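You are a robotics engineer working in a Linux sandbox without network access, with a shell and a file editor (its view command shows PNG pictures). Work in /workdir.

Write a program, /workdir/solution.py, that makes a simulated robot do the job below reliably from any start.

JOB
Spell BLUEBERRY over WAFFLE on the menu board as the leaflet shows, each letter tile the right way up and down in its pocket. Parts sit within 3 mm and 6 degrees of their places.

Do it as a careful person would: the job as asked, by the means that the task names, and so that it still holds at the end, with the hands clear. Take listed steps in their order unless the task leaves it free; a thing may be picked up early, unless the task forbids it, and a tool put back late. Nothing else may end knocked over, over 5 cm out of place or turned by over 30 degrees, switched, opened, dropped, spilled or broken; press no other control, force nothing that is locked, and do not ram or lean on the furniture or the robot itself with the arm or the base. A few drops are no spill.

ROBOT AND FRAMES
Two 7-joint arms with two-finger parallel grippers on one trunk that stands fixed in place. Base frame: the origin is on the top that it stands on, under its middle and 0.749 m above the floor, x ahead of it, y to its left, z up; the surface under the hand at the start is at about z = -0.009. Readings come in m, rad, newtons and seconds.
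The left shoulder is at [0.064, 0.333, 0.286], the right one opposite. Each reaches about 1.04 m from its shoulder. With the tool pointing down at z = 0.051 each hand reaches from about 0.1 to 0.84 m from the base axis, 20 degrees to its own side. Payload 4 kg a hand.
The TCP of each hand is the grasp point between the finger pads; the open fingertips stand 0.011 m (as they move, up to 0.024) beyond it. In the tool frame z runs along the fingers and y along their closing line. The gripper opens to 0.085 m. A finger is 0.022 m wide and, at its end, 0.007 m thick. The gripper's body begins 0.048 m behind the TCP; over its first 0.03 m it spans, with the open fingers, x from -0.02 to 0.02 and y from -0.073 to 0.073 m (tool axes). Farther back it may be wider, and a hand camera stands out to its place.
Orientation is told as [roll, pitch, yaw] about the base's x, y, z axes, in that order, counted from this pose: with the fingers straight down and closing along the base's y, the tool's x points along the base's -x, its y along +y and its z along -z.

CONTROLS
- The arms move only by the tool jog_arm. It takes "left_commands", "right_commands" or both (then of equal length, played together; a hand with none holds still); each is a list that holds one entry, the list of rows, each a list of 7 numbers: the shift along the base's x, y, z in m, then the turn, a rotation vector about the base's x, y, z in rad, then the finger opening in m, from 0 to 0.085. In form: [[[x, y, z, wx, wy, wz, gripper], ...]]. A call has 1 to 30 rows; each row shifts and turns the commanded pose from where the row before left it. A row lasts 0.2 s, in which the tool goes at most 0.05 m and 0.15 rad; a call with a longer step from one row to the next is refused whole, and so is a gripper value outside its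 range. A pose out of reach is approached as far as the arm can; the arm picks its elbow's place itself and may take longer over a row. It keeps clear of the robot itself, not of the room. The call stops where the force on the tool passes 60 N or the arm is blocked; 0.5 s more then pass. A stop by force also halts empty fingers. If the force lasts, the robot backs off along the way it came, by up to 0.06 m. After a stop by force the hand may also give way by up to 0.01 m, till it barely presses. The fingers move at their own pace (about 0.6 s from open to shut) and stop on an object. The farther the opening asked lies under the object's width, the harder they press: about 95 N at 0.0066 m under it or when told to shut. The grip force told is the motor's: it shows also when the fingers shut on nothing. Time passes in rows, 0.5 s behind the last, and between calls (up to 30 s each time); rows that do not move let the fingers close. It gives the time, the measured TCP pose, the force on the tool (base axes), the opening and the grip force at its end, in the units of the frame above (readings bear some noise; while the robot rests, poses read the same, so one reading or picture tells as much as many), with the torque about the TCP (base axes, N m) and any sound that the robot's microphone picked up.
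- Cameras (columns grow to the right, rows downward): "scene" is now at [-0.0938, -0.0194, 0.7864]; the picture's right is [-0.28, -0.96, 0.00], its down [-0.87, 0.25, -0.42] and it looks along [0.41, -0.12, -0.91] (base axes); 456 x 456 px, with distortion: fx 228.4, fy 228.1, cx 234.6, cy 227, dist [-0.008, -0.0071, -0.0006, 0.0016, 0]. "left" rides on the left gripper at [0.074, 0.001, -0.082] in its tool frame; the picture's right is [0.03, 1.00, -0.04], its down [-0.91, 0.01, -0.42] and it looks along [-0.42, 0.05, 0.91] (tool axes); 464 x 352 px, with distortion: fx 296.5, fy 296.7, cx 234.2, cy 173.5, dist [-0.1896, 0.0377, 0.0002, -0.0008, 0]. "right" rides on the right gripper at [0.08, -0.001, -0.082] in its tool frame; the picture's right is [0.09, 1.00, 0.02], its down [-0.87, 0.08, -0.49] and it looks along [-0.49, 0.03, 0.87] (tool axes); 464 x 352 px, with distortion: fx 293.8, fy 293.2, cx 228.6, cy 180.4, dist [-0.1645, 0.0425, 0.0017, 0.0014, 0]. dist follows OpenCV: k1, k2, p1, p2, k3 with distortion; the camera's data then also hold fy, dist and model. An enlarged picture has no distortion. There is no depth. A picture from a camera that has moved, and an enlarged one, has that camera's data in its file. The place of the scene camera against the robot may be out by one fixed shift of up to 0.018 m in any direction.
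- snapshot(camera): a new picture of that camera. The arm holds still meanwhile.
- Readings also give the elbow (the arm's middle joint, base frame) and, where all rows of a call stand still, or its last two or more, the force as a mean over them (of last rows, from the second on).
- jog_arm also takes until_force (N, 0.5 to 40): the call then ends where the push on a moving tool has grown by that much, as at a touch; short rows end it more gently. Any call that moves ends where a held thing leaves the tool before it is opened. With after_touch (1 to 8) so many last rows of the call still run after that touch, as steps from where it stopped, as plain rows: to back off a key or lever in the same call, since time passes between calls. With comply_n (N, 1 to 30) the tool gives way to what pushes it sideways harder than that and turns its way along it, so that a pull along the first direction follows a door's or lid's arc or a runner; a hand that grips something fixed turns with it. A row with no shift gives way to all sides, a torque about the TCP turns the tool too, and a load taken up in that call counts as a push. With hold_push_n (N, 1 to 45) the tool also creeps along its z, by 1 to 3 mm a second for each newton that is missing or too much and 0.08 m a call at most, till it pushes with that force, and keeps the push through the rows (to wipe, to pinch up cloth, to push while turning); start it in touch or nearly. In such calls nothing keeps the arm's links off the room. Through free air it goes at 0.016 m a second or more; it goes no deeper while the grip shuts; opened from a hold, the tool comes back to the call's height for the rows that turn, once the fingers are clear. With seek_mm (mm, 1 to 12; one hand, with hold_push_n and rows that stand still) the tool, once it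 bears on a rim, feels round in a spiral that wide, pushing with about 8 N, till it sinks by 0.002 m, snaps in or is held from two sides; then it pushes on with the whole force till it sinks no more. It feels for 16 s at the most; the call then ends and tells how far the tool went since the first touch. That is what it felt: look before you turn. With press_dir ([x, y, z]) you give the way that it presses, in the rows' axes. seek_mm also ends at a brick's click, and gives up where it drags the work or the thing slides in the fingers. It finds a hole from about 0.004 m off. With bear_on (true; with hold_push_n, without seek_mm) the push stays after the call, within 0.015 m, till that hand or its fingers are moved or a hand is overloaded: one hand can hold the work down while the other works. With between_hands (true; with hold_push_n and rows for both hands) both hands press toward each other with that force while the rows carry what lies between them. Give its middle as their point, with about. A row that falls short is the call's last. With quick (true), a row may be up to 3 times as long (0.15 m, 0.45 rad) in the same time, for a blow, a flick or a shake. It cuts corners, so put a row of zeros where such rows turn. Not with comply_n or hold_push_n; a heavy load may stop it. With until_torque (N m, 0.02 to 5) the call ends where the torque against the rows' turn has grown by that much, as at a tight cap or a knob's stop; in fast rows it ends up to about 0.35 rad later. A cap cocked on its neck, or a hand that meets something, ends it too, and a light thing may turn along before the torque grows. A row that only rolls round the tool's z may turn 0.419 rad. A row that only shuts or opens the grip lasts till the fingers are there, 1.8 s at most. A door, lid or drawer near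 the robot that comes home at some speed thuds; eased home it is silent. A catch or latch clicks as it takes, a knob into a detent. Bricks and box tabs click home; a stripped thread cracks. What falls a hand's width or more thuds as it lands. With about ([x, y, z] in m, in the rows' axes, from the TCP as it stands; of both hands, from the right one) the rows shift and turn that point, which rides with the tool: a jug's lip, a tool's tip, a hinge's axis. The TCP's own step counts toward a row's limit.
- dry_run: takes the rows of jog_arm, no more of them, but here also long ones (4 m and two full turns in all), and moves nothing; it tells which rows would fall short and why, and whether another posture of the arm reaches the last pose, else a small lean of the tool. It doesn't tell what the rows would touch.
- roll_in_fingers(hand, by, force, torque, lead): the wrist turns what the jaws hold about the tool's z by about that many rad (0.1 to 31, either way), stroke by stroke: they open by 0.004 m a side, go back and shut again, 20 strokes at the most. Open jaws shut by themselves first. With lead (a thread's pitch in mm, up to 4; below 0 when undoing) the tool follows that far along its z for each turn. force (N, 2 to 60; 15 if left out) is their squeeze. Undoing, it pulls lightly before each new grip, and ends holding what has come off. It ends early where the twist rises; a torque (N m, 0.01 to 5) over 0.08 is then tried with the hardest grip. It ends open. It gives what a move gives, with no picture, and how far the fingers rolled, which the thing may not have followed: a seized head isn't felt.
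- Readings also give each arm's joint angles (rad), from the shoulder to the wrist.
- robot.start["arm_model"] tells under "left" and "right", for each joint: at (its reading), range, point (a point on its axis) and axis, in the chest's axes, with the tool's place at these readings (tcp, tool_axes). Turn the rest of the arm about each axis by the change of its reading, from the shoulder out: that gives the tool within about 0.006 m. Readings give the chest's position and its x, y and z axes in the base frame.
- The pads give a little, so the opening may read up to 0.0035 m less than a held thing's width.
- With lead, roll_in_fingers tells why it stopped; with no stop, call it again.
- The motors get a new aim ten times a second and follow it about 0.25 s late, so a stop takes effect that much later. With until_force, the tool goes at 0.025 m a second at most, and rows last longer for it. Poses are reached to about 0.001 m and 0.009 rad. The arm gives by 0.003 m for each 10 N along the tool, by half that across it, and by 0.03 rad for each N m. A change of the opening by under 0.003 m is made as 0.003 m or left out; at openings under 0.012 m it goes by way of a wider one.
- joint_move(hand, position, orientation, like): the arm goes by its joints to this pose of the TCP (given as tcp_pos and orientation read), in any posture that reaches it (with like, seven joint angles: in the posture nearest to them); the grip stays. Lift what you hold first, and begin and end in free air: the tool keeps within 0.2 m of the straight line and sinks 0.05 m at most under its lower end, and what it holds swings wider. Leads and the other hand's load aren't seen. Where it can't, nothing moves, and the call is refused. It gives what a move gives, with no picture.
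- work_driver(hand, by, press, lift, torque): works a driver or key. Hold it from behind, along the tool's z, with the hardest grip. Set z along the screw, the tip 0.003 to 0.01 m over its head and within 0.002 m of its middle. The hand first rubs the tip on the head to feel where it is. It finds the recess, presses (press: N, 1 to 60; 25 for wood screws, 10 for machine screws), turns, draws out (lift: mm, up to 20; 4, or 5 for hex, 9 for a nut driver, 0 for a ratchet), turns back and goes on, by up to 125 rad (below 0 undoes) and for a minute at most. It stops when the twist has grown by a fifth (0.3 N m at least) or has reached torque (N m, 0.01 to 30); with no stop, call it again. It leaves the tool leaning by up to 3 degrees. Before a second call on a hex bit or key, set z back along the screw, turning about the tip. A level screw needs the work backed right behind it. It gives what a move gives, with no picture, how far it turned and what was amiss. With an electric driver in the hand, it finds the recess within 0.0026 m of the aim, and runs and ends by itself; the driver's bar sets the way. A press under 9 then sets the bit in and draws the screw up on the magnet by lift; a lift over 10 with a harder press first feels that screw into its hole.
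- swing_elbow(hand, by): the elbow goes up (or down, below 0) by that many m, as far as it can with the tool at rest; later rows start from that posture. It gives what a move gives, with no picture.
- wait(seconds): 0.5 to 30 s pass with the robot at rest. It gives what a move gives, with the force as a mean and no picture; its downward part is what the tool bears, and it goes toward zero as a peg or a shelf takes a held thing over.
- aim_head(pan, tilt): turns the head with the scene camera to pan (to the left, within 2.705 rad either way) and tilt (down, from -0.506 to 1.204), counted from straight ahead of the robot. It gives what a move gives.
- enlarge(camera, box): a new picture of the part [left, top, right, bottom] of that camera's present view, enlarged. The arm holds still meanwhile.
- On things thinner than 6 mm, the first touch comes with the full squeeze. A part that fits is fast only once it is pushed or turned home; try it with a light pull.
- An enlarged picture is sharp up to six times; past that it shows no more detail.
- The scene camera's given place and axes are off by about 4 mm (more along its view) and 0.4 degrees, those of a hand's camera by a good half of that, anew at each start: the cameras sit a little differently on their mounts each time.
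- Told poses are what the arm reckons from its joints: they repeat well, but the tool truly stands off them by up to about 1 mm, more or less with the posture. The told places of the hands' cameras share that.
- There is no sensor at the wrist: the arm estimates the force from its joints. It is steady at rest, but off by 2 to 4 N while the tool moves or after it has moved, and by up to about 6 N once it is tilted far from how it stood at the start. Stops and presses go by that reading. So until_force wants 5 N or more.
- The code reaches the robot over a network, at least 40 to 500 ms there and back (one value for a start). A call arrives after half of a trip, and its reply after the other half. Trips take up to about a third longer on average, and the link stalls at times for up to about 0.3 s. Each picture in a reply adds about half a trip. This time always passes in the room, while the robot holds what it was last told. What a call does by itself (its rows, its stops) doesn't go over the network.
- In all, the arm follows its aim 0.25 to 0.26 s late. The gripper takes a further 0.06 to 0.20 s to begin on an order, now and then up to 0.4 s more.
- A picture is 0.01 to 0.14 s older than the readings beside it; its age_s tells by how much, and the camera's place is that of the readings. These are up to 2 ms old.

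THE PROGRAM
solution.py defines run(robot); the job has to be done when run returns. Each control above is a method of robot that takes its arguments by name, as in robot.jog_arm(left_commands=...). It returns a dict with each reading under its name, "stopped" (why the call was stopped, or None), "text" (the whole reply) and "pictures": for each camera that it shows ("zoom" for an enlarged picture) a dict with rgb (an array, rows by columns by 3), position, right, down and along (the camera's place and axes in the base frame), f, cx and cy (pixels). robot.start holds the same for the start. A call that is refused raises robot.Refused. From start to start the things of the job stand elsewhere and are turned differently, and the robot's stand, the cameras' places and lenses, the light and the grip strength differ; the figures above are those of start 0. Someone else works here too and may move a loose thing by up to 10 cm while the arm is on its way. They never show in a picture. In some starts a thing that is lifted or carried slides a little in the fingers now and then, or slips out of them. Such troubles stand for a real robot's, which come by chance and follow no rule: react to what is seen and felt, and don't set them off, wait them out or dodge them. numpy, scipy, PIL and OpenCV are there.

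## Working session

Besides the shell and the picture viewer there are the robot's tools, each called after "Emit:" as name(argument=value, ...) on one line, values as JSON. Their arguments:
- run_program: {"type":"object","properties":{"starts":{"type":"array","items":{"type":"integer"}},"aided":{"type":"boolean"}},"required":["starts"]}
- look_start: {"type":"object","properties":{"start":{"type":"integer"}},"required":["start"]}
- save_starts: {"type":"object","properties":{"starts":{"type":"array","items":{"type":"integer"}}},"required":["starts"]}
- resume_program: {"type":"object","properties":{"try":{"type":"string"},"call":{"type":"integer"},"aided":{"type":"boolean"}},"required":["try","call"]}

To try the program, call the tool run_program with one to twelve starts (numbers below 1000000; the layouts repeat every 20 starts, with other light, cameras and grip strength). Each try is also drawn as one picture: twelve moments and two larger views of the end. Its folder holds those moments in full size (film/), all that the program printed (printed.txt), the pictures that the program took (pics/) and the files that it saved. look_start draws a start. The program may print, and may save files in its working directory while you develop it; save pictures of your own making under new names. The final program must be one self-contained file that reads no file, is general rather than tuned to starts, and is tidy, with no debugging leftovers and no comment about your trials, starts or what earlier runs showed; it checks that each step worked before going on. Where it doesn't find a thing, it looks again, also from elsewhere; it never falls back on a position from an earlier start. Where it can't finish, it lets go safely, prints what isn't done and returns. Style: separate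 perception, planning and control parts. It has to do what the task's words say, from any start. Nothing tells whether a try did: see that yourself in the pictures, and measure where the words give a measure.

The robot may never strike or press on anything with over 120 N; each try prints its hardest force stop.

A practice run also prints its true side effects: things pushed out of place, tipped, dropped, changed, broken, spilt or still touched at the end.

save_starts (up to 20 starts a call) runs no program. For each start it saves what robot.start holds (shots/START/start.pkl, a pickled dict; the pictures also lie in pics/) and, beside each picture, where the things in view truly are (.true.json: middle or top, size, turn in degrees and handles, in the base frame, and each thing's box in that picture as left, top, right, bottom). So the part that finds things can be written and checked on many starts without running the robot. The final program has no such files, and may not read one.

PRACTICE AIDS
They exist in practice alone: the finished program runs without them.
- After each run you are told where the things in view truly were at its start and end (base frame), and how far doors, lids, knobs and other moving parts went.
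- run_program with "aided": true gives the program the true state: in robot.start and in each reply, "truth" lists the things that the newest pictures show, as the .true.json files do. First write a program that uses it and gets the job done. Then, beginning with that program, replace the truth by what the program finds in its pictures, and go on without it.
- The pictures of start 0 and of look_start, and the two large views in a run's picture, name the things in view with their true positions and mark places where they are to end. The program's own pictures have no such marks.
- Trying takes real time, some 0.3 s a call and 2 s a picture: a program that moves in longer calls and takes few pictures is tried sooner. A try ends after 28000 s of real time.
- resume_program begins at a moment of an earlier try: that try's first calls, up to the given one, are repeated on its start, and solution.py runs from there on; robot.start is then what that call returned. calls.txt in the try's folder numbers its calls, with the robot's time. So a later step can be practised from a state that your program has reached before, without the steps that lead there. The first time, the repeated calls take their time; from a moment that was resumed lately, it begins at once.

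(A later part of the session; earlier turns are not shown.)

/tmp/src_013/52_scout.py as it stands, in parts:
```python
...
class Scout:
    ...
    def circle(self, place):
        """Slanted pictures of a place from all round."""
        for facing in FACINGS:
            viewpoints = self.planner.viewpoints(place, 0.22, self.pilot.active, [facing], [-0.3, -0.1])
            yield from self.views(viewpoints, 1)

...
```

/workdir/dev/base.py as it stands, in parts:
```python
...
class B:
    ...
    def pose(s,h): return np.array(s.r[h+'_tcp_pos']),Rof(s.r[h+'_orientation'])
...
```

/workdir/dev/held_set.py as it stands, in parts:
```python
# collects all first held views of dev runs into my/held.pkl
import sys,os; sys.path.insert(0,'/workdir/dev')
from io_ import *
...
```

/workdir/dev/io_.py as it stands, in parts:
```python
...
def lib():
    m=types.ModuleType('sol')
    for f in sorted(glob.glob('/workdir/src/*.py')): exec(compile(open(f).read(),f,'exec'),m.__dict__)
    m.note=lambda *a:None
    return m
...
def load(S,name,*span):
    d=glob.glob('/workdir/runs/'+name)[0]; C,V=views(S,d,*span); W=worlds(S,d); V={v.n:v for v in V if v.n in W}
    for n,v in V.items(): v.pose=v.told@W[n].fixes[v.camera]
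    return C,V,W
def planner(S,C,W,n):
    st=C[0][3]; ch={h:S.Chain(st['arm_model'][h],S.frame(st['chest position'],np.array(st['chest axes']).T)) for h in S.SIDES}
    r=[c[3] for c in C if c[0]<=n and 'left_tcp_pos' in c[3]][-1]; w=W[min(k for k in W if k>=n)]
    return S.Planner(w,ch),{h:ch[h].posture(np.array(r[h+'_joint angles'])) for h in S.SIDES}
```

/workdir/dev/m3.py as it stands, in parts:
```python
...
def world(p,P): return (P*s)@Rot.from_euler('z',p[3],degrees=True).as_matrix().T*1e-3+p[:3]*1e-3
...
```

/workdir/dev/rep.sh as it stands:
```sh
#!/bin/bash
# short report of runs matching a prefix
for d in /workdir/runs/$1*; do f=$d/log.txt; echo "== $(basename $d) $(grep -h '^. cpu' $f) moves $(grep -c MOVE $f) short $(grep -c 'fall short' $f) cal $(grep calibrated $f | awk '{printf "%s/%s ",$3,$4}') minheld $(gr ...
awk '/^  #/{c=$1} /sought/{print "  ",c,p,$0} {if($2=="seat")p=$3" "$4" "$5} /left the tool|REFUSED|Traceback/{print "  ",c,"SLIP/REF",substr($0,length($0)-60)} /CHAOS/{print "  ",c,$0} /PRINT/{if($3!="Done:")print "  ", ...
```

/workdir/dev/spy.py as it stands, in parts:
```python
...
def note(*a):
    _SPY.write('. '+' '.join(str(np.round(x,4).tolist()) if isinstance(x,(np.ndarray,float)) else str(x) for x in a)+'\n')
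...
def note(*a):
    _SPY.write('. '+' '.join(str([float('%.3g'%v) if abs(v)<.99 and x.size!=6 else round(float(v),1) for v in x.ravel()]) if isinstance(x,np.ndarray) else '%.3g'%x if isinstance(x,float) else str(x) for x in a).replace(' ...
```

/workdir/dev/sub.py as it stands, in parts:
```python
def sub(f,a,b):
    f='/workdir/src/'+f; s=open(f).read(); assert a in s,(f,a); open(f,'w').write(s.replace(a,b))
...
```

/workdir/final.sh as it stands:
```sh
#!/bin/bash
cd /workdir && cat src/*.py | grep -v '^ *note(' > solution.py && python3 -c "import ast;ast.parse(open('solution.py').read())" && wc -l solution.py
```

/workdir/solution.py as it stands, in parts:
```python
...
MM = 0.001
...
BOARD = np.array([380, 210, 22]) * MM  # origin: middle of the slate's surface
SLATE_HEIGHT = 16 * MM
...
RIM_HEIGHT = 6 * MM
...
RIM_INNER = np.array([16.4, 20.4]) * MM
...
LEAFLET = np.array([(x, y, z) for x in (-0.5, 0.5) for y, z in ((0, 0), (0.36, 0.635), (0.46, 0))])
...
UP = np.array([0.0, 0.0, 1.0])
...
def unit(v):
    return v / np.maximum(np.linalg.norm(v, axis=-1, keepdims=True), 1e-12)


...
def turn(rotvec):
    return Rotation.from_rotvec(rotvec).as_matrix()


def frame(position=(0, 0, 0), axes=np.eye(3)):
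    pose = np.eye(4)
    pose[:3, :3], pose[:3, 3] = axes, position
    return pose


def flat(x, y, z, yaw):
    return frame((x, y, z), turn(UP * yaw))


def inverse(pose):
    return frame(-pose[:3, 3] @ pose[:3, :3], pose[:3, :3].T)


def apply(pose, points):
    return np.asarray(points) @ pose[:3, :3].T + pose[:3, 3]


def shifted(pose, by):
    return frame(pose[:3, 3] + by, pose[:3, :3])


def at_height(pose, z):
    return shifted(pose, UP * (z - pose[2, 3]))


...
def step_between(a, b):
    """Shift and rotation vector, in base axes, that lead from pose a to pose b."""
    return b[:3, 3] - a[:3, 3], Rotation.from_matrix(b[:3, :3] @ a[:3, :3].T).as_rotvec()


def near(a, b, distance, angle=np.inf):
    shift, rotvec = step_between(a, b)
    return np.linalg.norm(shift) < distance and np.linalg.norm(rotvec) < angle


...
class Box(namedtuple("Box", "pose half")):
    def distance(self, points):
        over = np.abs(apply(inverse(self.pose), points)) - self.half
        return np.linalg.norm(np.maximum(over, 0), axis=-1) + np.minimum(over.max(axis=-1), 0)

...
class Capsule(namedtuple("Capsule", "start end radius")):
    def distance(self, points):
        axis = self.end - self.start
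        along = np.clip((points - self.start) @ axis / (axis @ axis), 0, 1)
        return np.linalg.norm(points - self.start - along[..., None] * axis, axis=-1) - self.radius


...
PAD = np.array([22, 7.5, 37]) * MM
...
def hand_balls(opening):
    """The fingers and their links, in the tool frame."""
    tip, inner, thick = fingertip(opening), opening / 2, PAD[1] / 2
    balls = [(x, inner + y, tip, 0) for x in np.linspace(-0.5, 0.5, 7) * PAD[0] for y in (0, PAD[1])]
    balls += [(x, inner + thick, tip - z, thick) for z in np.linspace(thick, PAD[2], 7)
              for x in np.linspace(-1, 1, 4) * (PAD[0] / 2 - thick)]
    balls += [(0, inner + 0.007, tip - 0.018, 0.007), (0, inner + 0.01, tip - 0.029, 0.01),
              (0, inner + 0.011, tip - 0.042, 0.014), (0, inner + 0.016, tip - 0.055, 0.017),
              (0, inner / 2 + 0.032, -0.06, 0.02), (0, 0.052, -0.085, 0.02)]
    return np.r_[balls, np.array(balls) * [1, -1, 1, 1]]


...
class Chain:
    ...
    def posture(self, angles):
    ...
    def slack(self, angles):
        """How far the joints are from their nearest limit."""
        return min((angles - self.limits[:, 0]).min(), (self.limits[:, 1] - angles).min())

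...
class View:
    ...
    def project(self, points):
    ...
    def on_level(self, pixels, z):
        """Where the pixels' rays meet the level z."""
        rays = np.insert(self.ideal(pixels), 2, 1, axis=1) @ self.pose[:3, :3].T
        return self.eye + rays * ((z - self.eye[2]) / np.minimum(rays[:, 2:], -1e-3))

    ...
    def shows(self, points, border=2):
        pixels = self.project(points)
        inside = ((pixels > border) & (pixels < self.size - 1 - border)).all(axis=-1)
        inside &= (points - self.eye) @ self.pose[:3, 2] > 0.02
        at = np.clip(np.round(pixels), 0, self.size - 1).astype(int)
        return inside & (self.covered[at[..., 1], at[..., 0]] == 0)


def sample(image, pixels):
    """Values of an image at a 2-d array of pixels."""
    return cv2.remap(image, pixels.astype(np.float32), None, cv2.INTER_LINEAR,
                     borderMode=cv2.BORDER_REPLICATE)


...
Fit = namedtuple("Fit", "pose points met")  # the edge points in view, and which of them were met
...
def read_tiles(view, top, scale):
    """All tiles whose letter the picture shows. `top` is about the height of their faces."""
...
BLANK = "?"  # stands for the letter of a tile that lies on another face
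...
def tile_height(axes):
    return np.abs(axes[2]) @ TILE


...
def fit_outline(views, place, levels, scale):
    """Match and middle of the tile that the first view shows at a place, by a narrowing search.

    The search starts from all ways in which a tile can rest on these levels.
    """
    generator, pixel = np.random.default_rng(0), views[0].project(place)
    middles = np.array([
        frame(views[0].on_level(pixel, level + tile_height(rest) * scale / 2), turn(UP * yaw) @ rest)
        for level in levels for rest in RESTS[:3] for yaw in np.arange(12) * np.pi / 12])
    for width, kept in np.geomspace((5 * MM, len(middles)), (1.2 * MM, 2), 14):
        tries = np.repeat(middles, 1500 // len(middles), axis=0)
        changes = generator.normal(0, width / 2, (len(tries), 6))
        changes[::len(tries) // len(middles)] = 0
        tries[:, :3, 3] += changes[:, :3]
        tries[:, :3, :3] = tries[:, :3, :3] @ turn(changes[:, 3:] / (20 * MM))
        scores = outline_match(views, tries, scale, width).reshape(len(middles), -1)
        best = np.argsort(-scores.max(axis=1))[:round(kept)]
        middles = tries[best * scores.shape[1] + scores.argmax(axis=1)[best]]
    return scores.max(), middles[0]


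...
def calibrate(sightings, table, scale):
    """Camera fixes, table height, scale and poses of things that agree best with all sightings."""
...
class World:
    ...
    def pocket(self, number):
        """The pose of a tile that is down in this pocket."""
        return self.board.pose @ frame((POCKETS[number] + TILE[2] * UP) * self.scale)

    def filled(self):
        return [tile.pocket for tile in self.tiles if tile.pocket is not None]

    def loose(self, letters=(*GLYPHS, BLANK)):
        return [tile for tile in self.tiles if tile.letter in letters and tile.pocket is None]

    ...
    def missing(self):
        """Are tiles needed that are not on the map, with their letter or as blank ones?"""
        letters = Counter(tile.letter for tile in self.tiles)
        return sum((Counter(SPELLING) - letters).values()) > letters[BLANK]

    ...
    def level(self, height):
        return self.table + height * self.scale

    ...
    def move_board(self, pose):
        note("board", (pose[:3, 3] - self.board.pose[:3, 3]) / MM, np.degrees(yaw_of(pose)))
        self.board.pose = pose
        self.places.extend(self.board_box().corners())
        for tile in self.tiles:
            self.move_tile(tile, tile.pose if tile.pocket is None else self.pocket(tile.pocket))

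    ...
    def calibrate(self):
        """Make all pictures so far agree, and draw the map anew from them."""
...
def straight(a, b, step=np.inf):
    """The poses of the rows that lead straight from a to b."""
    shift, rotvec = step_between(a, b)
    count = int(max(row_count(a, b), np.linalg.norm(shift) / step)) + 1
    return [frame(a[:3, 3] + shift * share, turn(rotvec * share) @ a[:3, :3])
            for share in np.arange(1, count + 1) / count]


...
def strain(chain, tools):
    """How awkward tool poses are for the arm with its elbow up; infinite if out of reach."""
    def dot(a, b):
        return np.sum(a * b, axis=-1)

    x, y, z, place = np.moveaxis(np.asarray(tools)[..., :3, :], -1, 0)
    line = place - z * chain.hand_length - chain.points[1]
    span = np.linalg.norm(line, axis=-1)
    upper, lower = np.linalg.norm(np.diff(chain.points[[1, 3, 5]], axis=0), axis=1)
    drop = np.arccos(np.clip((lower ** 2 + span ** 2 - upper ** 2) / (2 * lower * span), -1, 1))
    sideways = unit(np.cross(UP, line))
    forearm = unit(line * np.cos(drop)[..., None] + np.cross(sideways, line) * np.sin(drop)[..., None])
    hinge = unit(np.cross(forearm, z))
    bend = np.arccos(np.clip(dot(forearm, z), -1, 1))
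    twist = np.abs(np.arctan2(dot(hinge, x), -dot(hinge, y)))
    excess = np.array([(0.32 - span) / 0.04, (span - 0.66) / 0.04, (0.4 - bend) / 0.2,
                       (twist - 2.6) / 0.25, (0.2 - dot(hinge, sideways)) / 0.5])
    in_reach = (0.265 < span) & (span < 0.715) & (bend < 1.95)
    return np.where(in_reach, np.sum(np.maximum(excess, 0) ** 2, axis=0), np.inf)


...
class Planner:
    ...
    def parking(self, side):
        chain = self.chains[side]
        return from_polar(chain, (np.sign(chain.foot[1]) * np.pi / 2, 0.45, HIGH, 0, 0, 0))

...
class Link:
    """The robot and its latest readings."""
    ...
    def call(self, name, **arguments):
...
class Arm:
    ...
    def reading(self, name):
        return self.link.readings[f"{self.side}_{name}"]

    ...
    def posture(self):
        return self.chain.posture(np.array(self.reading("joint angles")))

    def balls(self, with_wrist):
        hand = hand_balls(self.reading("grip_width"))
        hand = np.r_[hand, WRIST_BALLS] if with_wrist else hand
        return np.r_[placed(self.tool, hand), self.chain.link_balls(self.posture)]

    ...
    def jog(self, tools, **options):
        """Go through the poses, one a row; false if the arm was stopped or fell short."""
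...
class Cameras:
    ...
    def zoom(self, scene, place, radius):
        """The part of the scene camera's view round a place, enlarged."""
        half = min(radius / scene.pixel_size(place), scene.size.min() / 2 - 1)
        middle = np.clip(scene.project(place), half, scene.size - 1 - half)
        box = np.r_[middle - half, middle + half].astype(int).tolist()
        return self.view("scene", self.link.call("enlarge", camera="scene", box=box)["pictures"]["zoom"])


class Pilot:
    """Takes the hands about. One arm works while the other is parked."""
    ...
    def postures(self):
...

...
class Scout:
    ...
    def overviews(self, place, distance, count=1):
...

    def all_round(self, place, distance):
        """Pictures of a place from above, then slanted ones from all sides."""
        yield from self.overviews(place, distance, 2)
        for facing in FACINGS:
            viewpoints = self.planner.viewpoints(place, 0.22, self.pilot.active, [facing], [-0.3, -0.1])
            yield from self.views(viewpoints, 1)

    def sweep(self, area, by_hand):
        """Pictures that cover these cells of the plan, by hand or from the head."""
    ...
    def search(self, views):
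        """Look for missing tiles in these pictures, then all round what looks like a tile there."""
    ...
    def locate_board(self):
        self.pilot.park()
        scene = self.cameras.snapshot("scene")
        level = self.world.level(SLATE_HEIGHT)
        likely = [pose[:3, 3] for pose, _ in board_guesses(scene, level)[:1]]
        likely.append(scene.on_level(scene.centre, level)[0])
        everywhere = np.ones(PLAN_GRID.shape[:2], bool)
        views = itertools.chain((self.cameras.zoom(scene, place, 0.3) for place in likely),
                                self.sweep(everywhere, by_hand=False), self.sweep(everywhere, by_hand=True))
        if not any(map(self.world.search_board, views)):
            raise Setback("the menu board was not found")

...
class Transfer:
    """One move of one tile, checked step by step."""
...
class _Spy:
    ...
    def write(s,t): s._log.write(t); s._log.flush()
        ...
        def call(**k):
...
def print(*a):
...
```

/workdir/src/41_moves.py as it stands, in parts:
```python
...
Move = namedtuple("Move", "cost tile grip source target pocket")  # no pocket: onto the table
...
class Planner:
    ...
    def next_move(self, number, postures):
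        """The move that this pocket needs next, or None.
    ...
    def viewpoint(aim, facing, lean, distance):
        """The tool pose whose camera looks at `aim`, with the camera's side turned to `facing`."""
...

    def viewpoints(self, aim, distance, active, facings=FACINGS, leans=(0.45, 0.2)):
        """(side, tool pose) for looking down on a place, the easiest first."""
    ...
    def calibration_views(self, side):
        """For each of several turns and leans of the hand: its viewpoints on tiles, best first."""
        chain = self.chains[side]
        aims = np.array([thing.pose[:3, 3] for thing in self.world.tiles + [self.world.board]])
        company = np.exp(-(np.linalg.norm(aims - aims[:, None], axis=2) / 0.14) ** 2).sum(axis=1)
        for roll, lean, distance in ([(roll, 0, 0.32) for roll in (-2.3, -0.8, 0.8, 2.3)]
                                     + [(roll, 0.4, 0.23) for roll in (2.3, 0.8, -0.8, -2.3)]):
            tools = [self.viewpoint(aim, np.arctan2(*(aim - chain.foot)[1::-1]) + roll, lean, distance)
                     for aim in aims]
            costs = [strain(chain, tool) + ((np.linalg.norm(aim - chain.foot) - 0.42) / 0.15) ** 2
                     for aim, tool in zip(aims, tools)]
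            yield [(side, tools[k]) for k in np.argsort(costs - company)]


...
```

```bash
cd /workdir && cp -r src /tmp/src_pre_tidy && cat > /tmp/e.py <<'EOF'
import glob
R={
('25',29):'''    balls = [(x, inner + y, tip, 0)
             for x in np.linspace(-0.5, 0.5, 7) * PAD[0] for y in (0, PAD[1])]''',
('30',28):'''            pixel = self.project(robot_balls[k, :3]).astype(int)
            cv2.circle(self.covered, pixel, int(radius), 1, -1)''',
('30',92):'''    xs, ys = (step * np.arange(-count, count + 1)
              for count in (int(half_x / step), int(half_y / step)))''',
('30',164):'''        met = clear & (np.abs(offset - jacobian @ step) < 1.5 * tolerance)
        fit = Fit(pose, points / scale, met)''',
('31',113):'''    before, after = np.roll(by_letter, 1, axis=1), np.roll(by_letter, -1, axis=1)
    peaks = ((by_letter >= before) & (by_letter > after)).ravel()''',
('31',122):'''    """Poses that bring face points onto the points `seen` of the level `top`, flat one first."""''',
('32',63):'''        frame(views[0].on_level(pixel, level + tile_height(rest) * scale / 2),
              turn(UP * yaw) @ rest)''',
('33',19):'''        along = np.cross(UP, out) * RIM_INNER[1 - axis]
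        line = pocket + np.outer(np.linspace(-0.8, 0.8, 14), along)''',
('33',52):'''        pairs = np.array([points, points + 14 * MM * inward]) + RIM_HEIGHT * UP
        pairs = apply(pose, pairs * scale)''',
('33',53):'''        shown = view.shows(pairs).all(axis=0)
        wood, slate = sample(view.rgb[..., 0], view.project(pairs))[:, shown]''',
('33',71):'''        offsets = np.abs(points - middle[:2])
        return (offsets[..., 0] < half[0]) & (offsets[..., 1] < half[1])''',
('33',142):'''    pose = flat(*(line[first] + line[last]) / 2, np.arctan2(foot[1], foot[0]))
    return apply(pose, LEAFLET * width)''',
('35',67):'''        offsets = np.abs(apply(inverse(self.board.pose), pose[:3, 3]))
        return (offsets < BOARD * self.scale / 2)[:2].all()''',
('35',227):'''                            if letter == tile.letter and self.sits_in(pose, number)), None)

    def sits_in(self, pose, number):
        return near(pose, self.pocket(number), 2.2 * MM, 0.06)''',
('35',243):'''        readings = read_tiles(view, expected[2, 3], self.scale)
        turned += [reading for reading in readings if reading.letter == letter]''',
('35',300):'''            solution = calibrate(self.sightings, self.table, self.scale)
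            self.fixes, self.table, self.scale, poses = solution''',
('35',303):'''            board = poses.get(self.board, self.board.pose)
            self.move_board(at_height(board, self.level(SLATE_HEIGHT)))''',
('40',71):'''    forearm = unit(line * np.cos(drop)[..., None]
                   + np.cross(sideways, line) * np.sin(drop)[..., None])''',
('40',108):'''        centres, radii = balls[:, :3], balls[:, 3]
        return all((solid.distance(centres) - radii).min() > gap for solid, gap in solids)''',
('40',129):'''            if (not near(posture.tool, tool, MM, 0.01) or self.chain.slack(posture.angles) < slack''',
('40',136):'''        """Clear ways from start to goal after which the arm can go on through the poses `then`."""''',
('41',45):'''    """The cheapest way from pose 0 to a goal: cost, and (pose, grip) to take and leave by turns.''',
('41',98):'''            strains = strain(self.chains[grip.side], tools[:, steep])
            costs[steep, k] = grip.cost + strains.max(axis=0)''',
('41',136):'''        """Which (tile pose, grip), for taking and leaving by turns, can't be got to? Or None."""''',
('41',173):'''                into = number if stop == 1 else None
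                return Move(cost, tile, choice[k], tile.pose, poses[stop], into)''',
('41',236):'''            tools = [self.viewpoint(aim, heading + roll, lean, distance)''',
('41',237):'''                     for aim, heading in zip(aims, headings)]''',
('50',57):'''        return (self.reading("grip_width") > self.opening + 3 * MM
                and self.reading("finger_force") > 5)''',
('50',84):'''            error = np.array(step_between(self.aim, self.tool))
            shift, rotvec = error / min(self.calls_since_stop, 3)''',
('50',109):'''        deeper = shifted(tool, -7 * MM * UP)
        self.jog(straight(self.aim, deeper, 0.7 * MM) + [tool], until_force=force)''',
('50',141):'''        reply = self.link.call("enlarge", camera="scene", box=box)
        return self.view("scene", reply["pictures"]["zoom"])''',
('52',28):'''            viewpoints = self.planner.viewpoints(
                place, 0.22, self.pilot.active, [facing], leans=[-0.3, -0.1])''',
('52',41):'''            if by_hand:
                views = self.overviews(place, 0.52)
            else:
                views = [self.cameras.zoom(scene, place, 0.27)]
            for view in views:''',
('52',76):'''                                self.sweep(everywhere, by_hand=False),
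                                self.sweep(everywhere, by_hand=True))''',
('52',89):'''        """Look round the board: from the head, then by hand while letters are missing."""''',
('53',46):'''        in_place = near(self.tile.pose, self.move.source, 0.01, 0.25)
        return in_place and self.tile in self.world.loose()''',
('53',51):'''        seen = [tile] if tile.letter == BLANK else []  # that one has just been seen from all round''',
('53',192):'''            if number not in world.filled():
                move = self.planner.next_move(number, self.pilot.postures())''',
}
for f in sorted(glob.glob('/workdir/src/*.py')):
    k=f.split('/')[-1][:2]; L=open(f).read().split('\n')
    open(f,'w').write('\n'.join(R.get((k,i+1),l) for i,l in enumerate(L)))
import sys; sys.path.insert(0,'/workdir/dev')
from sub import *
sub('41_moves.py','''        company = np.exp(''','''        headings = np.arctan2(aims[:, 1] - chain.foot[1], aims[:, 0] - chain.foot[0])
        company = np.exp(''')
EOF
python3 /tmp/e.py; awk 'length>100 && $0!~/^ *note\(/{print substr(FILENAME,5,2)":"FNR":"$0}' src/*.py; grep -n -A12 "def calibration_views" src/41_moves.py; ./final.sh
cat > dev/lint.py <<'EOF'
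import ast,re,builtins,symtable
s=open('/workdir/solution.py').read(); t=ast.parse(s)
words=re.findall(r'\w+',s)
for n in ast.walk(t):
    if isinstance(n,(ast.FunctionDef,ast.ClassDef)) and words.count(n.name)<2 and not n.name.startswith('__'): print('unused def',n.name)
    if isinstance(n,ast.FunctionDef):
        st={x.id for x in ast.walk(n) if isinstance(x,ast.Name) and isinstance(x.ctx,ast.Store)}|{a.arg for a in n.args.args}
        ld={x.id for x in ast.walk(n) if isinstance(x,ast.Name) and isinstance(x.ctx,ast.Load)}
        for v in st-ld-{'_'}: print('unused local',n.name,v)
loads={x.id for x in ast.walk(t) if isinstance(x,ast.Name) and isinstance(x.ctx,ast.Load)}
attrs={x.attr for x in ast.walk(t) if isinstance(x,ast.Attribute) and isinstance(x.ctx,ast.Load)}
for x in ast.walk(t):
    if isinstance(x,ast.Attribute) and isinstance(x.ctx,ast.Store) and x.attr not in attrs: print('unused attr',x.attr)
    if isinstance(x,ast.ClassDef):
        for m in x.body:
            if isinstance(m,ast.FunctionDef) and m.name not in attrs and not m.name.startswith('__'): print('unused method',m.name)
top=symtable.symtable(s,'s','exec'); G={y.get_name() for y in top.get_symbols() if y.is_assigned() or y.is_imported()}
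print('unused globals',G-loads)
def walk(tb):
    for y in tb.get_symbols():
        if y.is_global() and y.get_name() not in G and not hasattr(builtins,y.get_name()): print('undefined',tb.get_name(),y.get_name())
    for c in tb.get_children(): walk(c)
walk(top); print('triple blank' if '\n\n\n\n' in s else '', 'trailing' if re.search(r' +\n',s) else '', repr(s[-20:]))
EOF
python3 dev/lint.py
```

```text
231:    def calibration_views(self, side):
232-        """For each of several turns and leans of the hand: its viewpoints on tiles, best first."""
233-        chain = self.chains[side]
234-        aims = np.array([thing.pose[:3, 3] for thing in self.world.tiles + [self.world.board]])
235-        headings = np.arctan2(aims[:, 1] - chain.foot[1], aims[:, 0] - chain.foot[0])
236-        company = np.exp(-(np.linalg.norm(aims - aims[:, None], axis=2) / 0.14) ** 2).sum(axis=1)
237-        for roll, lean, distance in ([(roll, 0, 0.32) for roll in (-2.3, -0.8, 0.8, 2.3)]
238-                                     + [(roll, 0.4, 0.23) for roll in (2.3, 0.8, -0.8, -2.3)]):
239-            tools = [self.viewpoint(aim, heading + roll, lean, distance)
240-                     for aim, heading in zip(aims, headings)]
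241-            costs = [strain(chain, tool) + ((np.linalg.norm(aim - chain.foot) - 0.42) / 0.15) ** 2
242-                     for aim, tool in zip(aims, tools)]
243-            yield [(side, tools[k]) for k in np.argsort(costs - company)]
2197 solution.py
unused def run
unused globals {'run'}
  '")\n    job.report()\n'
```

```bash
cd /workdir && cat > dev/chaos2.py <<'EOF'
# ---- development only: falsifies the board on the map, and makes parking fall back on joint moves
_k=Counter()
_pick=Transfer.pick
def _cpick(self):
    _pick(self); _k['pick']+=1
    d={1:(0.02,-0.03,0.1),3:(0.075,0,0),6:(-0.04,-0.06,-0.15),9:(0.008,-0.006,0.02),12:(-0.039*self.world.scale,0,0)}.get(_k['pick'])
    if d and self.move.pocket is not None:
        w=self.world; note('CHAOS board',*d); w.move_board(w.board.pose@flat(d[0],d[1],0,d[2])); self.move=self.move._replace(target=w.pocket(self.move.pocket))
Transfer.pick=_cpick
_travel=Pilot.travel
def _ctravel(self,side,goal,load=None,then=()):
    if _k['pick']>0 and _k['park']<4 and near(goal,self.planner.parking(side),1e-4): _k['park']+=1; note('CHAOS park'); return False
    return _travel(self,side,goal,load,then)
Pilot.travel=_ctravel
_call=Link.call
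def _ccall(self,name,**k):
    if _SPY._n>900: raise SystemExit('cap')
    return _call(self,name,**k)
Link.call=_ccall
EOF
cat src/*.py dev/spy.py dev/chaos2.py > solution.py
```

```text
(no output)
```

Emit:
run_program(starts=[151], aided=true)

```text
start 151: the program ran to its end; ended at 1377 s after 575 calls; force stops 0; side effects: none; picture: runs/021_start151/film.png
truly, at the start (base frame, m): menu board middle [0.351, -0.078, 0.007], turned -91.0 degrees; letter b tile middle [0.284, 0.258, 0.005], turned -135.0 degrees; letter l tile middle [0.207, -0.263, 0.005], turned 96.0 degrees; letter u tile middle [0.364, -0.332, 0.005], turned -120.0 degrees; letter e tile middle [0.29, -0.374, 0.005], turned 123.0 degrees; letter b tile middle [0.46, -0.408, 0.005], turned 146.0 degrees; letter e tile middle [0.322, 0.158, 0.005], turned 123.0 degrees; letter r tile middle [0.257, -0.459, 0.005], turned 180.0 degrees; letter r tile middle [0.126, 0.208, 0.005], turned -62.0 degrees; letter y tile middle [0.269, 0.197, 0.005], turned -19.0 degrees; letter w tile middle [0.506, -0.524, 0.005], turned -139.0 degrees; letter a tile middle [0.416, -0.367, 0.005], turned 167.0 degrees; letter f tile middle [0.198, 0.216, 0.005], turned 6.0 degrees; letter f tile middle [0.276, 0.388, 0.005], turned -94.0 degrees; letter l tile middle [0.108, 0.104, 0.005], turned -139.0 degrees; letter e tile middle [0.501, 0.167, 0.005], turned -53.0 degrees
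truly, at the end (base frame, m): menu board middle [0.351, -0.079, 0.007], turned -91.0 degrees; letter b tile middle [0.369, -0.079, 0.02], turned -91.0 degrees; letter l tile middle [0.371, 0.036, 0.02], turned -92.0 degrees; letter u tile middle [0.37, -0.003, 0.02], turned -91.0 degrees; letter e tile middle [0.299, -0.174, 0.02], turned -91.0 degrees; letter b tile middle [0.372, 0.074, 0.02], turned -91.0 degrees; letter e tile middle [0.369, -0.118, 0.02], turned -91.0 degrees; letter r tile middle [0.368, -0.156, 0.02], turned -91.0 degrees; letter r tile middle [0.367, -0.194, 0.02], turned -91.0 degrees; letter y tile middle [0.366, -0.233, 0.02], turned -91.0 degrees; letter w tile middle [0.506, -0.524, 0.005], turned -139.0 degrees; letter a tile middle [0.301, -0.021, 0.02], turned -91.0 degrees; letter f tile middle [0.3, -0.098, 0.02], turned -91.0 degrees; letter f tile middle [0.301, -0.059, 0.02], turned -91.0 degrees; letter l tile middle [0.299, -0.136, 0.02], turned -91.0 degrees; letter e tile middle [0.37, -0.041, 0.02], turned -91.0 degrees
Setback: the right hand lost its tile.
Setback: the board does not show where it was.
Setback: the board does not show where it was.
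Setback: the board does not show where it was.
Setback: the board does not show where it was.
Setback: the left hand lost its tile.
No W can be had.
No W can be had.
No W can be had.
Not done: the W of WAFFLE, pocket 10.
```

```bash
cd /workdir; dev/rep.sh 021; grep joint_move runs/021*/log.txt | cut -c1-60,170-330; ./final.sh
```

```text
== 021_start151 . cpu 697 moves 22 short 0 cal 156/0.372 156/0.363  minheld 0.886 pressed 0.8 2.4 2.6 
   #84 . CHAOS board 0.02 -0.03 0.1
   #86 SLIP/REF g left the tool; the commanded pose is now the measured one']
   #88 . PRINT Setback: the right hand lost its tile.
   #91 . CHAOS park
   #92 . CHAOS park
   #114 . PRINT Setback: the board does not show where it was.
   #120 . CHAOS park
   #121 . CHAOS park
   #138 . CHAOS board 0.075 0 0
   #149 . PRINT Setback: the board does not show where it was.
   #208 . CHAOS board -0.04 -0.06 -0.15
   #219 . PRINT Setback: the board does not show where it was.
   #222 . tiles YBLE gone BL
   #278 . CHAOS board 0.008 -0.006 0.02
   #289 . PRINT Setback: the board does not show where it was.
   #415 SLIP/REF g left the tool; the commanded pose is now the measured one']
   #417 . PRINT Setback: the left hand lost its tile.
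   #430 [0.5 0.2 2.8 . sought [0.374 0.332 0.0]
   #435 [0.0 -0.4 3.3 . sought [0.636 0.758 0.0]
   #465 . PRINT No W can be had.
   #479 . PRINT No W can be had.
   #493 . PRINT No W can be had.
   #575 . PRINT Not done: the W of WAFFLE pocket 10.
  #93 joint_move t234.9 {'hand': 'right', 'position': [0.060799,0.3701] [-0.002,-0.002,1.574] q[0.8,-0.6,1.9,1.3,0.5,1.7,-0.4] F[1.3,1.1,-1.0] w0.0853/0.0 
  #122 joint_move t299.7 {'hand': 'left', 'position': [0.0607806,0.3704] [-0.002,-0.005,-1.569] q[-1.1,0.4,0.8,1.3,-0.3,1.6,0.2] F[-0.4,-0.3,-0.9] w0.0853/0.0 
2197 solution.py
```

```bash
cd /workdir && cat > /tmp/t.py <<'EOF'
import sys,time; sys.path.insert(0,'/workdir/dev')
from io_ import *
S=lib(); C,V,W=load(S,'021_start151',0,0)
P,post=planner(S,C,W,466); w=P.world
print([(t.letter,t.pose[:3,3].round(3).tolist()) for t in w.loose()])
print({h:p.angles.round(2).tolist() for h,p in post.items()}); print(P.chains['right'].limits.round(2).tolist())
fb=P.first_blocked; cnt=S.Counter()
def f(tile,legs,po):
    k=fb(tile,legs,po); cnt[(k,len(legs),None if k is None else legs[k][1].side)]+=1; return k
P.first_blocked=f
t=time.time(); m=P.next_move(9,post); print(m and m.grip[:4],cnt,time.time()-t)
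EOF
OMP_NUM_THREADS=1 python3 /tmp/t.py; grep "MOVE . W\|MOVE None W" runs/020_start151/log.txt; grep " r n[0-9]* \[0.06" runs/021*/log.txt | grep -o "^  #[0-9]* [a-z_]*\|q\[[^]]*\]" | paste - - | head -20
```

```text
[('P', [0.296, -0.308, 0.014]), ('A', [0.417, -0.367, 0.014]), ('E', [0.29, -0.374, 0.014]), ('K', [0.217, -0.402, 0.014]), ('F', [0.276, 0.388, 0.014]), ('T', [0.414, 0.352, 0.014]), ('L', [0.108, 0.104, 0.014]), ('F', [0.198, 0.216, 0.014])]
{'left': [-1.13, 0.37, 0.7, 1.27, -0.24, 1.59, 0.22], 'right': [1.27, -0.34, 2.77, 1.27, 0.12, 1.56, -0.05]}
[[-3.05, 3.05], [-2.2, 2.2], [-3.05, 3.05], [0.03, 2.53], [-3.05, 3.05], [-2.04, 2.04], [-3.25, 3.25]]
None Counter() 9.72747802734375e-05
. MOVE 9 W right 0 0 0 0.01 [0.507 -0.525 0.0146] [0.301 0.0191 0.0303]
  #93 joint_move	q[0.8,-0.6,1.9,1.3,0.5,1.7,-0.4]
  #94 swing_elbow	q[1.3,-0.3,2.8,1.3,0.1,1.6,-0.0]
```

```bash
cd /workdir && awk '/^  #/{c=$1} /new tile W|gone [A-Z]*W|MOVE|blank/{print c,$0}' runs/021_start151/log.txt | cut -c1-50 | paste - - | head -24; cat >> /tmp/t.py <<'EOF'
for n in sorted(W):
    if 300<n<470 and any(t.letter=='W' for t in W[n].tiles): last=n
P,post=planner(S,C,W,last); fb=P.first_blocked; cnt=S.Counter(); P.first_blocked=f
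t=time.time(); m=P.next_move(9,post); print(last,m and m.grip[:4],cnt,time.time()-t)
EOF
OMP_NUM_THREADS=1 python3 /tmp/t.py | tail -1
```

```text
#14 . new tile W [0.504 -0.524 0.0177] -138 0	#73 . new tile W [0.507 -0.525 0.014] -138 1.21e-0
#73 . new tile W [0.507 -0.525 0.014] -138 1.21e-0	#77 . MOVE 0 B right 0 0 0 0.01 [0.461 -0.408 0.01
#91 . MOVE 0 B left 0 0 0 0.01 [0.282 -0.085 0.029	#131 . MOVE 0 B left 2 0 0 0.312 [0.162 -0.0153 0.
#167 . MOVE 0 B left 2 12 0.316 2.17 [0.162 -0.016	#184 . MOVE 1 L left 0 0 0 0.61 [0.207 -0.263 0.01
#200 . MOVE 2 U left 2 24 0.632 1.37 [0.364 -0.333	#237 . MOVE 2 U left 2 12 0.316 2.78 [0.365 -0.333
#253 . MOVE 3 E left 0 0 0 0.01 [0.502 0.166 0.014	#270 . MOVE 4 B left 2 12 0.316 2.16 [0.285 0.258 
#307 . MOVE 4 B left 2 24 0.632 3.55 [0.285 0.258 	#323 . MOVE 5 E left 0 0 0 0.338 [0.322 0.158 0.01
#339 . MOVE None R left 3 35 0.921 3.8 [0.257 -0.4	#355 . MOVE 6 R left 0 0 0 0.01 [0.192 -0.196 0.01
#371 . MOVE None R left 2 -24 1.71 6.63 [0.126 0.2	#390 . MOVE 7 R left 0 0 0 0.01 [0.178 -0.0752 0.0
#406 . MOVE None Y left 2 -12 0.857 3.73 [0.269 0.	#417 . MOVE 8 Y left 2 0 0 2.11 [0.277 0.166 0.014
#455 . new tile W [0.507 -0.525 0.014] -138 1.21e-	#469 . new tile W [0.507 -0.525 0.014] -138 8.54e-
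#483 . new tile W [0.507 -0.525 0.014] -138 1.21e-	#493 . MOVE 10 A left 0 35 0.921 3.07 [0.417 -0.36
#509 . MOVE 11 F left 2 24 0.632 4.01 [0.276 0.388	#525 . MOVE 12 F left 0 24 0.632 5.35 [0.198 0.216
#541 . MOVE 13 L left 0 12 0.316 2.6 [0.108 0.103 	#557 . MOVE 14 E left 0 12 0.316 1.56 [0.29 -0.374
465 None Counter({(1, 4, 'right'): 101, (1, 2, 'right'): 15, (2, 4, 'left'): 4}) 66.8633816242218
```

```bash
cd /workdir && cat > /tmp/t.py <<'EOF'
import glob,re,numpy as np,pickle
Q={'l':[],'r':[]}
for f in sorted(glob.glob('runs/01[239]*/log.txt')+glob.glob('runs/020*/log.txt')):
    last={}; neg=0
    for l in open(f):
        m=re.search(r'#(\d+) \w+ .*?([lr]) n\d+ \[([^]]*)\] \[[^]]*\] q\[([^]]*)\]',l)
        if not m: continue
        h=m[2]; p=np.array(m[3].split(','),float); q=np.array(m[4].split(','),float); neg+=q[1]<0
        if abs(p[0]-0.06)<0.01 and abs(abs(p[1])-0.78)<0.01 and p[2]>0.36:
            Q[h].append(q)
            if q[1]<0 or abs(q[2])>1.6: print(f[5:17],m[1],h,q)
    if neg: print(f[5:17],'neg',neg)
for h in Q: print(h,len(Q[h]),np.percentile(Q[h],[0,50,100],axis=0).round(1).tolist())
A=np.array([[pickle.load(open(f,'rb'))[h+'_joint angles'] for h in('left','right')] for f in glob.glob('shots/*/start.pkl')]); print(len(A),A.min(0).round(1).tolist(),A.max(0).round(1).tolist())
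EOF
python3 /tmp/t.py | tail -30
```

```text
013_start132 neg 2
013_start133 neg 4
013_start136 neg 2
019_start140 neg 8
019_start141 neg 1
019_start142 59 l [ 0.9 -0.5  2.   1.3  0.5  1.6 -0.4]
019_start142 60 l [ 1.3 -0.3  2.7  1.3  0.1  1.6 -0.1]
019_start142 neg 23
019_start144 neg 3
019_start145 neg 2
019_start146 272 r [ 0.8 -0.6  1.9  1.3  0.5  1.7 -0.4]
019_start146 273 r [ 1.2 -0.3  2.7  1.3  0.2  1.6 -0.1]
019_start146 neg 6
019_start148 neg 1
019_start149 neg 1
020_start151 neg 3
020_start152 neg 3
020_start153 neg 1
020_start154 neg 2
020_start155 62 l [ 0.8 -0.6  1.7  1.3  0.6  1.7 -0.5]
020_start155 63 l [ 0.8 -0.6  1.7  1.3  0.6  1.7 -0.5]
020_start155 168 l [ 1.1 -0.4  2.5  1.3  0.2  1.6 -0.2]
020_start155 227 l [ 1.  -0.4  2.3  1.3  0.3  1.6 -0.2]
020_start155 266 l [ 1.1 -0.4  2.6  1.3  0.2  1.6 -0.1]
020_start155 neg 89
020_start156 neg 1
020_start158 neg 1
l 294 [[-2.2, -0.7, -1.4, 1.2, -0.7, 1.6, -0.6], [-1.1, 0.4, 0.7, 1.3, -0.2, 1.6, 0.2], [1.3, 0.7, 2.7, 1.3, 0.7, 1.8, 0.6]]
r 338 [[-2.2, -0.6, -1.3, 1.2, -0.6, 1.5, -0.5], [-1.1, 0.4, 0.7, 1.3, -0.2, 1.6, 0.2], [1.2, 0.6, 2.7, 1.3, 0.6, 1.7, 0.5]]
30 [[-1.1, 0.1, -1.1, 0.8, -0.4, 1.2, -2.7], [-0.4, 0.3, -1.1, 1.2, -0.5, 1.2, -2.6]] [[0.9, 0.6, 1.2, 1.8, 0.5, 1.7, 2.9], [0.9, 0.5, 1.3, 1.8, 0.5, 1.5, 2.5]]
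```

```bash
cd /workdir && ls src dev && cat src/50_arms.py src/51_pilot.py
```

```text
dev:
10_head_orig.txt
base.py
blank1.py
blank2.py
chaos.py
chaos2.py
collect.py
drops.sh
glyph2.py
glyph3.py
glyph4.py
held_eval.py
held_set.py
io_.py
jamtest.py
k1.py
lint.py
m1.py
m2.py
m3.py
m4.py
outl.py
rep.sh
seats.py
seg.sh
servo.py
setglyphs.py
sheet.py
show.py
spy.py
sub.py
t1.py
t2.py
t3.py
t4.py
t5.py
truths.py
white.py
why.py

src:
10_head.py
20_geometry.py
25_robot.py
30_view.py
31_tiles.py
32_blanks.py
33_board.py
34_calibrate.py
35_world.py
40_routes.py
41_moves.py
50_arms.py
51_pilot.py
52_scout.py
53_handler.py
# =============================================================================
# Control: arms and cameras
# =============================================================================

class Setback(Exception):
    """A step did not work. The job looks again and goes on from what it sees."""


FAULTS = (Setback, ValueError, cv2.error)  # the last two come of fits that have no solution


class Link:
    """The robot and its latest readings."""

    def __init__(self, robot):
        self.robot = robot
        self.readings = dict(robot.start)

    def call(self, name, **arguments):
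        try:
            reply = getattr(self.robot, name)(**arguments)
        except self.robot.Refused as refusal:
            raise Setback(f"{name} was refused: {refusal}") from refusal
        self.readings.update(reply)
        return reply


class Arm:
    """One arm with its gripper."""

    def __init__(self, link, side):
        self.link, self.side = link, side
        chest = frame(link.readings["chest position"], np.transpose(link.readings["chest axes"]))
        self.chain = Chain(link.readings["arm_model"][side], chest)
        self.opening = FULL_OPENING
        self.aim = self.tool  # rows count from the commanded pose, which is only estimated
        self.calls_since_stop = 0

    def reading(self, name):
        return self.link.readings[f"{self.side}_{name}"]

    @property
    def tool(self):
        axes = Rotation.from_euler("xyz", self.reading("orientation")).as_matrix()
        return frame(self.reading("tcp_pos"), axes @ TOOL_DOWN)

    @property
    def posture(self):
        return self.chain.posture(np.array(self.reading("joint angles")))

    def balls(self, with_wrist):
        hand = hand_balls(self.reading("grip_width"))
        hand = np.r_[hand, WRIST_BALLS] if with_wrist else hand
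        return np.r_[placed(self.tool, hand), self.chain.link_balls(self.posture)]

    def holds_something(self):
        return (self.reading("grip_width") > self.opening + 3 * MM
                and self.reading("finger_force") > 5)

    def start_afresh(self):
        self.aim, self.calls_since_stop = self.tool, 0

    def commands(self, tools):
        rows = [np.r_[np.concatenate(step_between(a, b)), self.opening].tolist()
                for a, b in zip([self.aim] + tools, tools)]
        return {f"{self.side}_commands": [rows]}

    def can_follow(self, tools):
        """Ask the robot, which knows its own body best."""
        thinned = tools[::-1][::len(tools) // 30 + 1][::-1]
        return "fall short" not in self.link.call("dry_run", **self.commands(thinned))["text"]

    def jog(self, tools, **options):
        """Go through the poses, one a row; false if the arm was stopped or fell short."""
        for first in range(0, len(tools), 30):
            part = tools[first:first + 30]
            stopped = self.link.call("jog_arm", **self.commands(part), **options)["stopped"]
            note("off", np.concatenate(step_between(part[-1], self.tool)) * 1e3)
            if stopped or not near(part[-1], self.tool, 0.008, 0.05):
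                self.start_afresh()
                return False
            self.aim = part[-1]
        if not options:
            self.calls_since_stop += 1
            error = np.array(step_between(self.aim, self.tool))
            shift, rotvec = error / min(self.calls_since_stop, 3)
            self.aim = frame(self.aim[:3, 3] + shift, turn(rotvec) @ self.aim[:3, :3])
        return True

    def follow(self, tools):
        held = self.holds_something()
        if not self.jog(tools + tools[-1:]):
            lost = held and not self.holds_something()
            raise Setback(f"the {self.side} hand " + ("lost its tile" if lost else "was held up"))

    def go(self, tool):
        self.follow(straight(self.aim, tool, 0.015))

    def go_by_joints(self, tool):
        orientation = Rotation.from_matrix(tool[:3, :3] @ TOOL_DOWN).as_euler("xyz")
        self.link.call("joint_move", hand=self.side, position=tool[:3, 3].tolist(),
                       orientation=orientation.tolist())
        self.start_afresh()

    def feel(self, tool, force):
        """Go slowly to a pose; false if the hand met something on the way."""
        return self.jog(straight(self.aim, tool, 2.5 * MM), until_force=force)

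    def press(self, tool, force):
        """Push slowly down into a pose, with about this much more force at most, and ease off."""
        deeper = shifted(tool, -7 * MM * UP)
        self.jog(straight(self.aim, deeper, 0.7 * MM) + [tool], until_force=force)

    def set_fingers(self, opening):
        self.opening = opening
        self.link.call("jog_arm", **self.commands([self.aim] * 3))

    def raise_elbow(self):
        """Bring the elbow back up once it has wandered far to one side."""
        shoulder, elbow, wrist = self.posture.joints[[1, 3, 5]]
        if abs((elbow - shoulder) @ unit(np.cross(UP, wrist - shoulder))) > 0.12:
            self.link.call("swing_elbow", hand=self.side, by=0.3)
            self.start_afresh()


class Cameras:
    """Takes pictures and turns them into views."""

    def __init__(self, link, arms, world):
        self.link, self.arms, self.world = link, arms, world

    def view(self, camera, picture):
        balls = np.concatenate([arm.balls(side != camera) for side, arm in self.arms.items()])
        return View(camera, picture, self.world.fixes[camera], np.r_[balls, HEAD_MAST_BALLS])

    def snapshot(self, camera):
        return self.view(camera, self.link.call("snapshot", camera=camera)["pictures"][camera])

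    def zoom(self, scene, place, radius):
        """The part of the scene camera's view round a place, enlarged."""
        half = min(radius / scene.pixel_size(place), scene.size.min() / 2 - 1)
        middle = np.clip(scene.project(place), half, scene.size - 1 - half)
        box = np.r_[middle - half, middle + half].astype(int).tolist()
        reply = self.link.call("enlarge", camera="scene", box=box)
        return self.view("scene", reply["pictures"]["zoom"])


class Pilot:
    """Takes the hands about. One arm works while the other is parked."""

    def __init__(self, arms, planner):
        self.arms, self.planner = arms, planner
        self.active = None  # the side of the arm that is not parked

    def postures(self):
        return {side: arm.posture for side, arm in self.arms.items()}

    def travel(self, side, goal, load=None, then=()):
        """Take a hand to a pose by a clear route; false if there is none."""
        arm = self.arms[side]
        routes = self.planner.room(side).routes(arm.posture, arm.aim, goal, arm.opening, load, then)
        for tools, _ in itertools.islice(routes, 4):
            if self.active != side:
                self.park()
                self.active = side
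            if arm.can_follow(tools + list(then)):
                arm.follow(tools)
                return True
        return False

    @staticmethod
    def rise(arm):
        """Go up from wherever the hand is, drawing in as far as the arm's reach asks for."""
        start = to_polar(arm.chain, arm.aim)
        top = np.r_[start[0], np.clip(start[1], 0.3, 0.55), max(start[2], HIGH), start[3:]]
        arm.jog(curved(arm.chain, [start, top]))

    def park(self):
        if self.active:
            arm, parking = self.arms[self.active], self.planner.parking(self.active)
            if not self.travel(arm.side, parking):
                self.rise(arm)
                arm.raise_elbow()
                if not self.travel(arm.side, parking):
                    arm.go_by_joints(parking)
            arm.raise_elbow()
            self.active = None

    def park_both(self):
        for arm in self.arms.values():
            self.rise(arm)
        for side in SIDES:
            self.active = side
            self.park()
```

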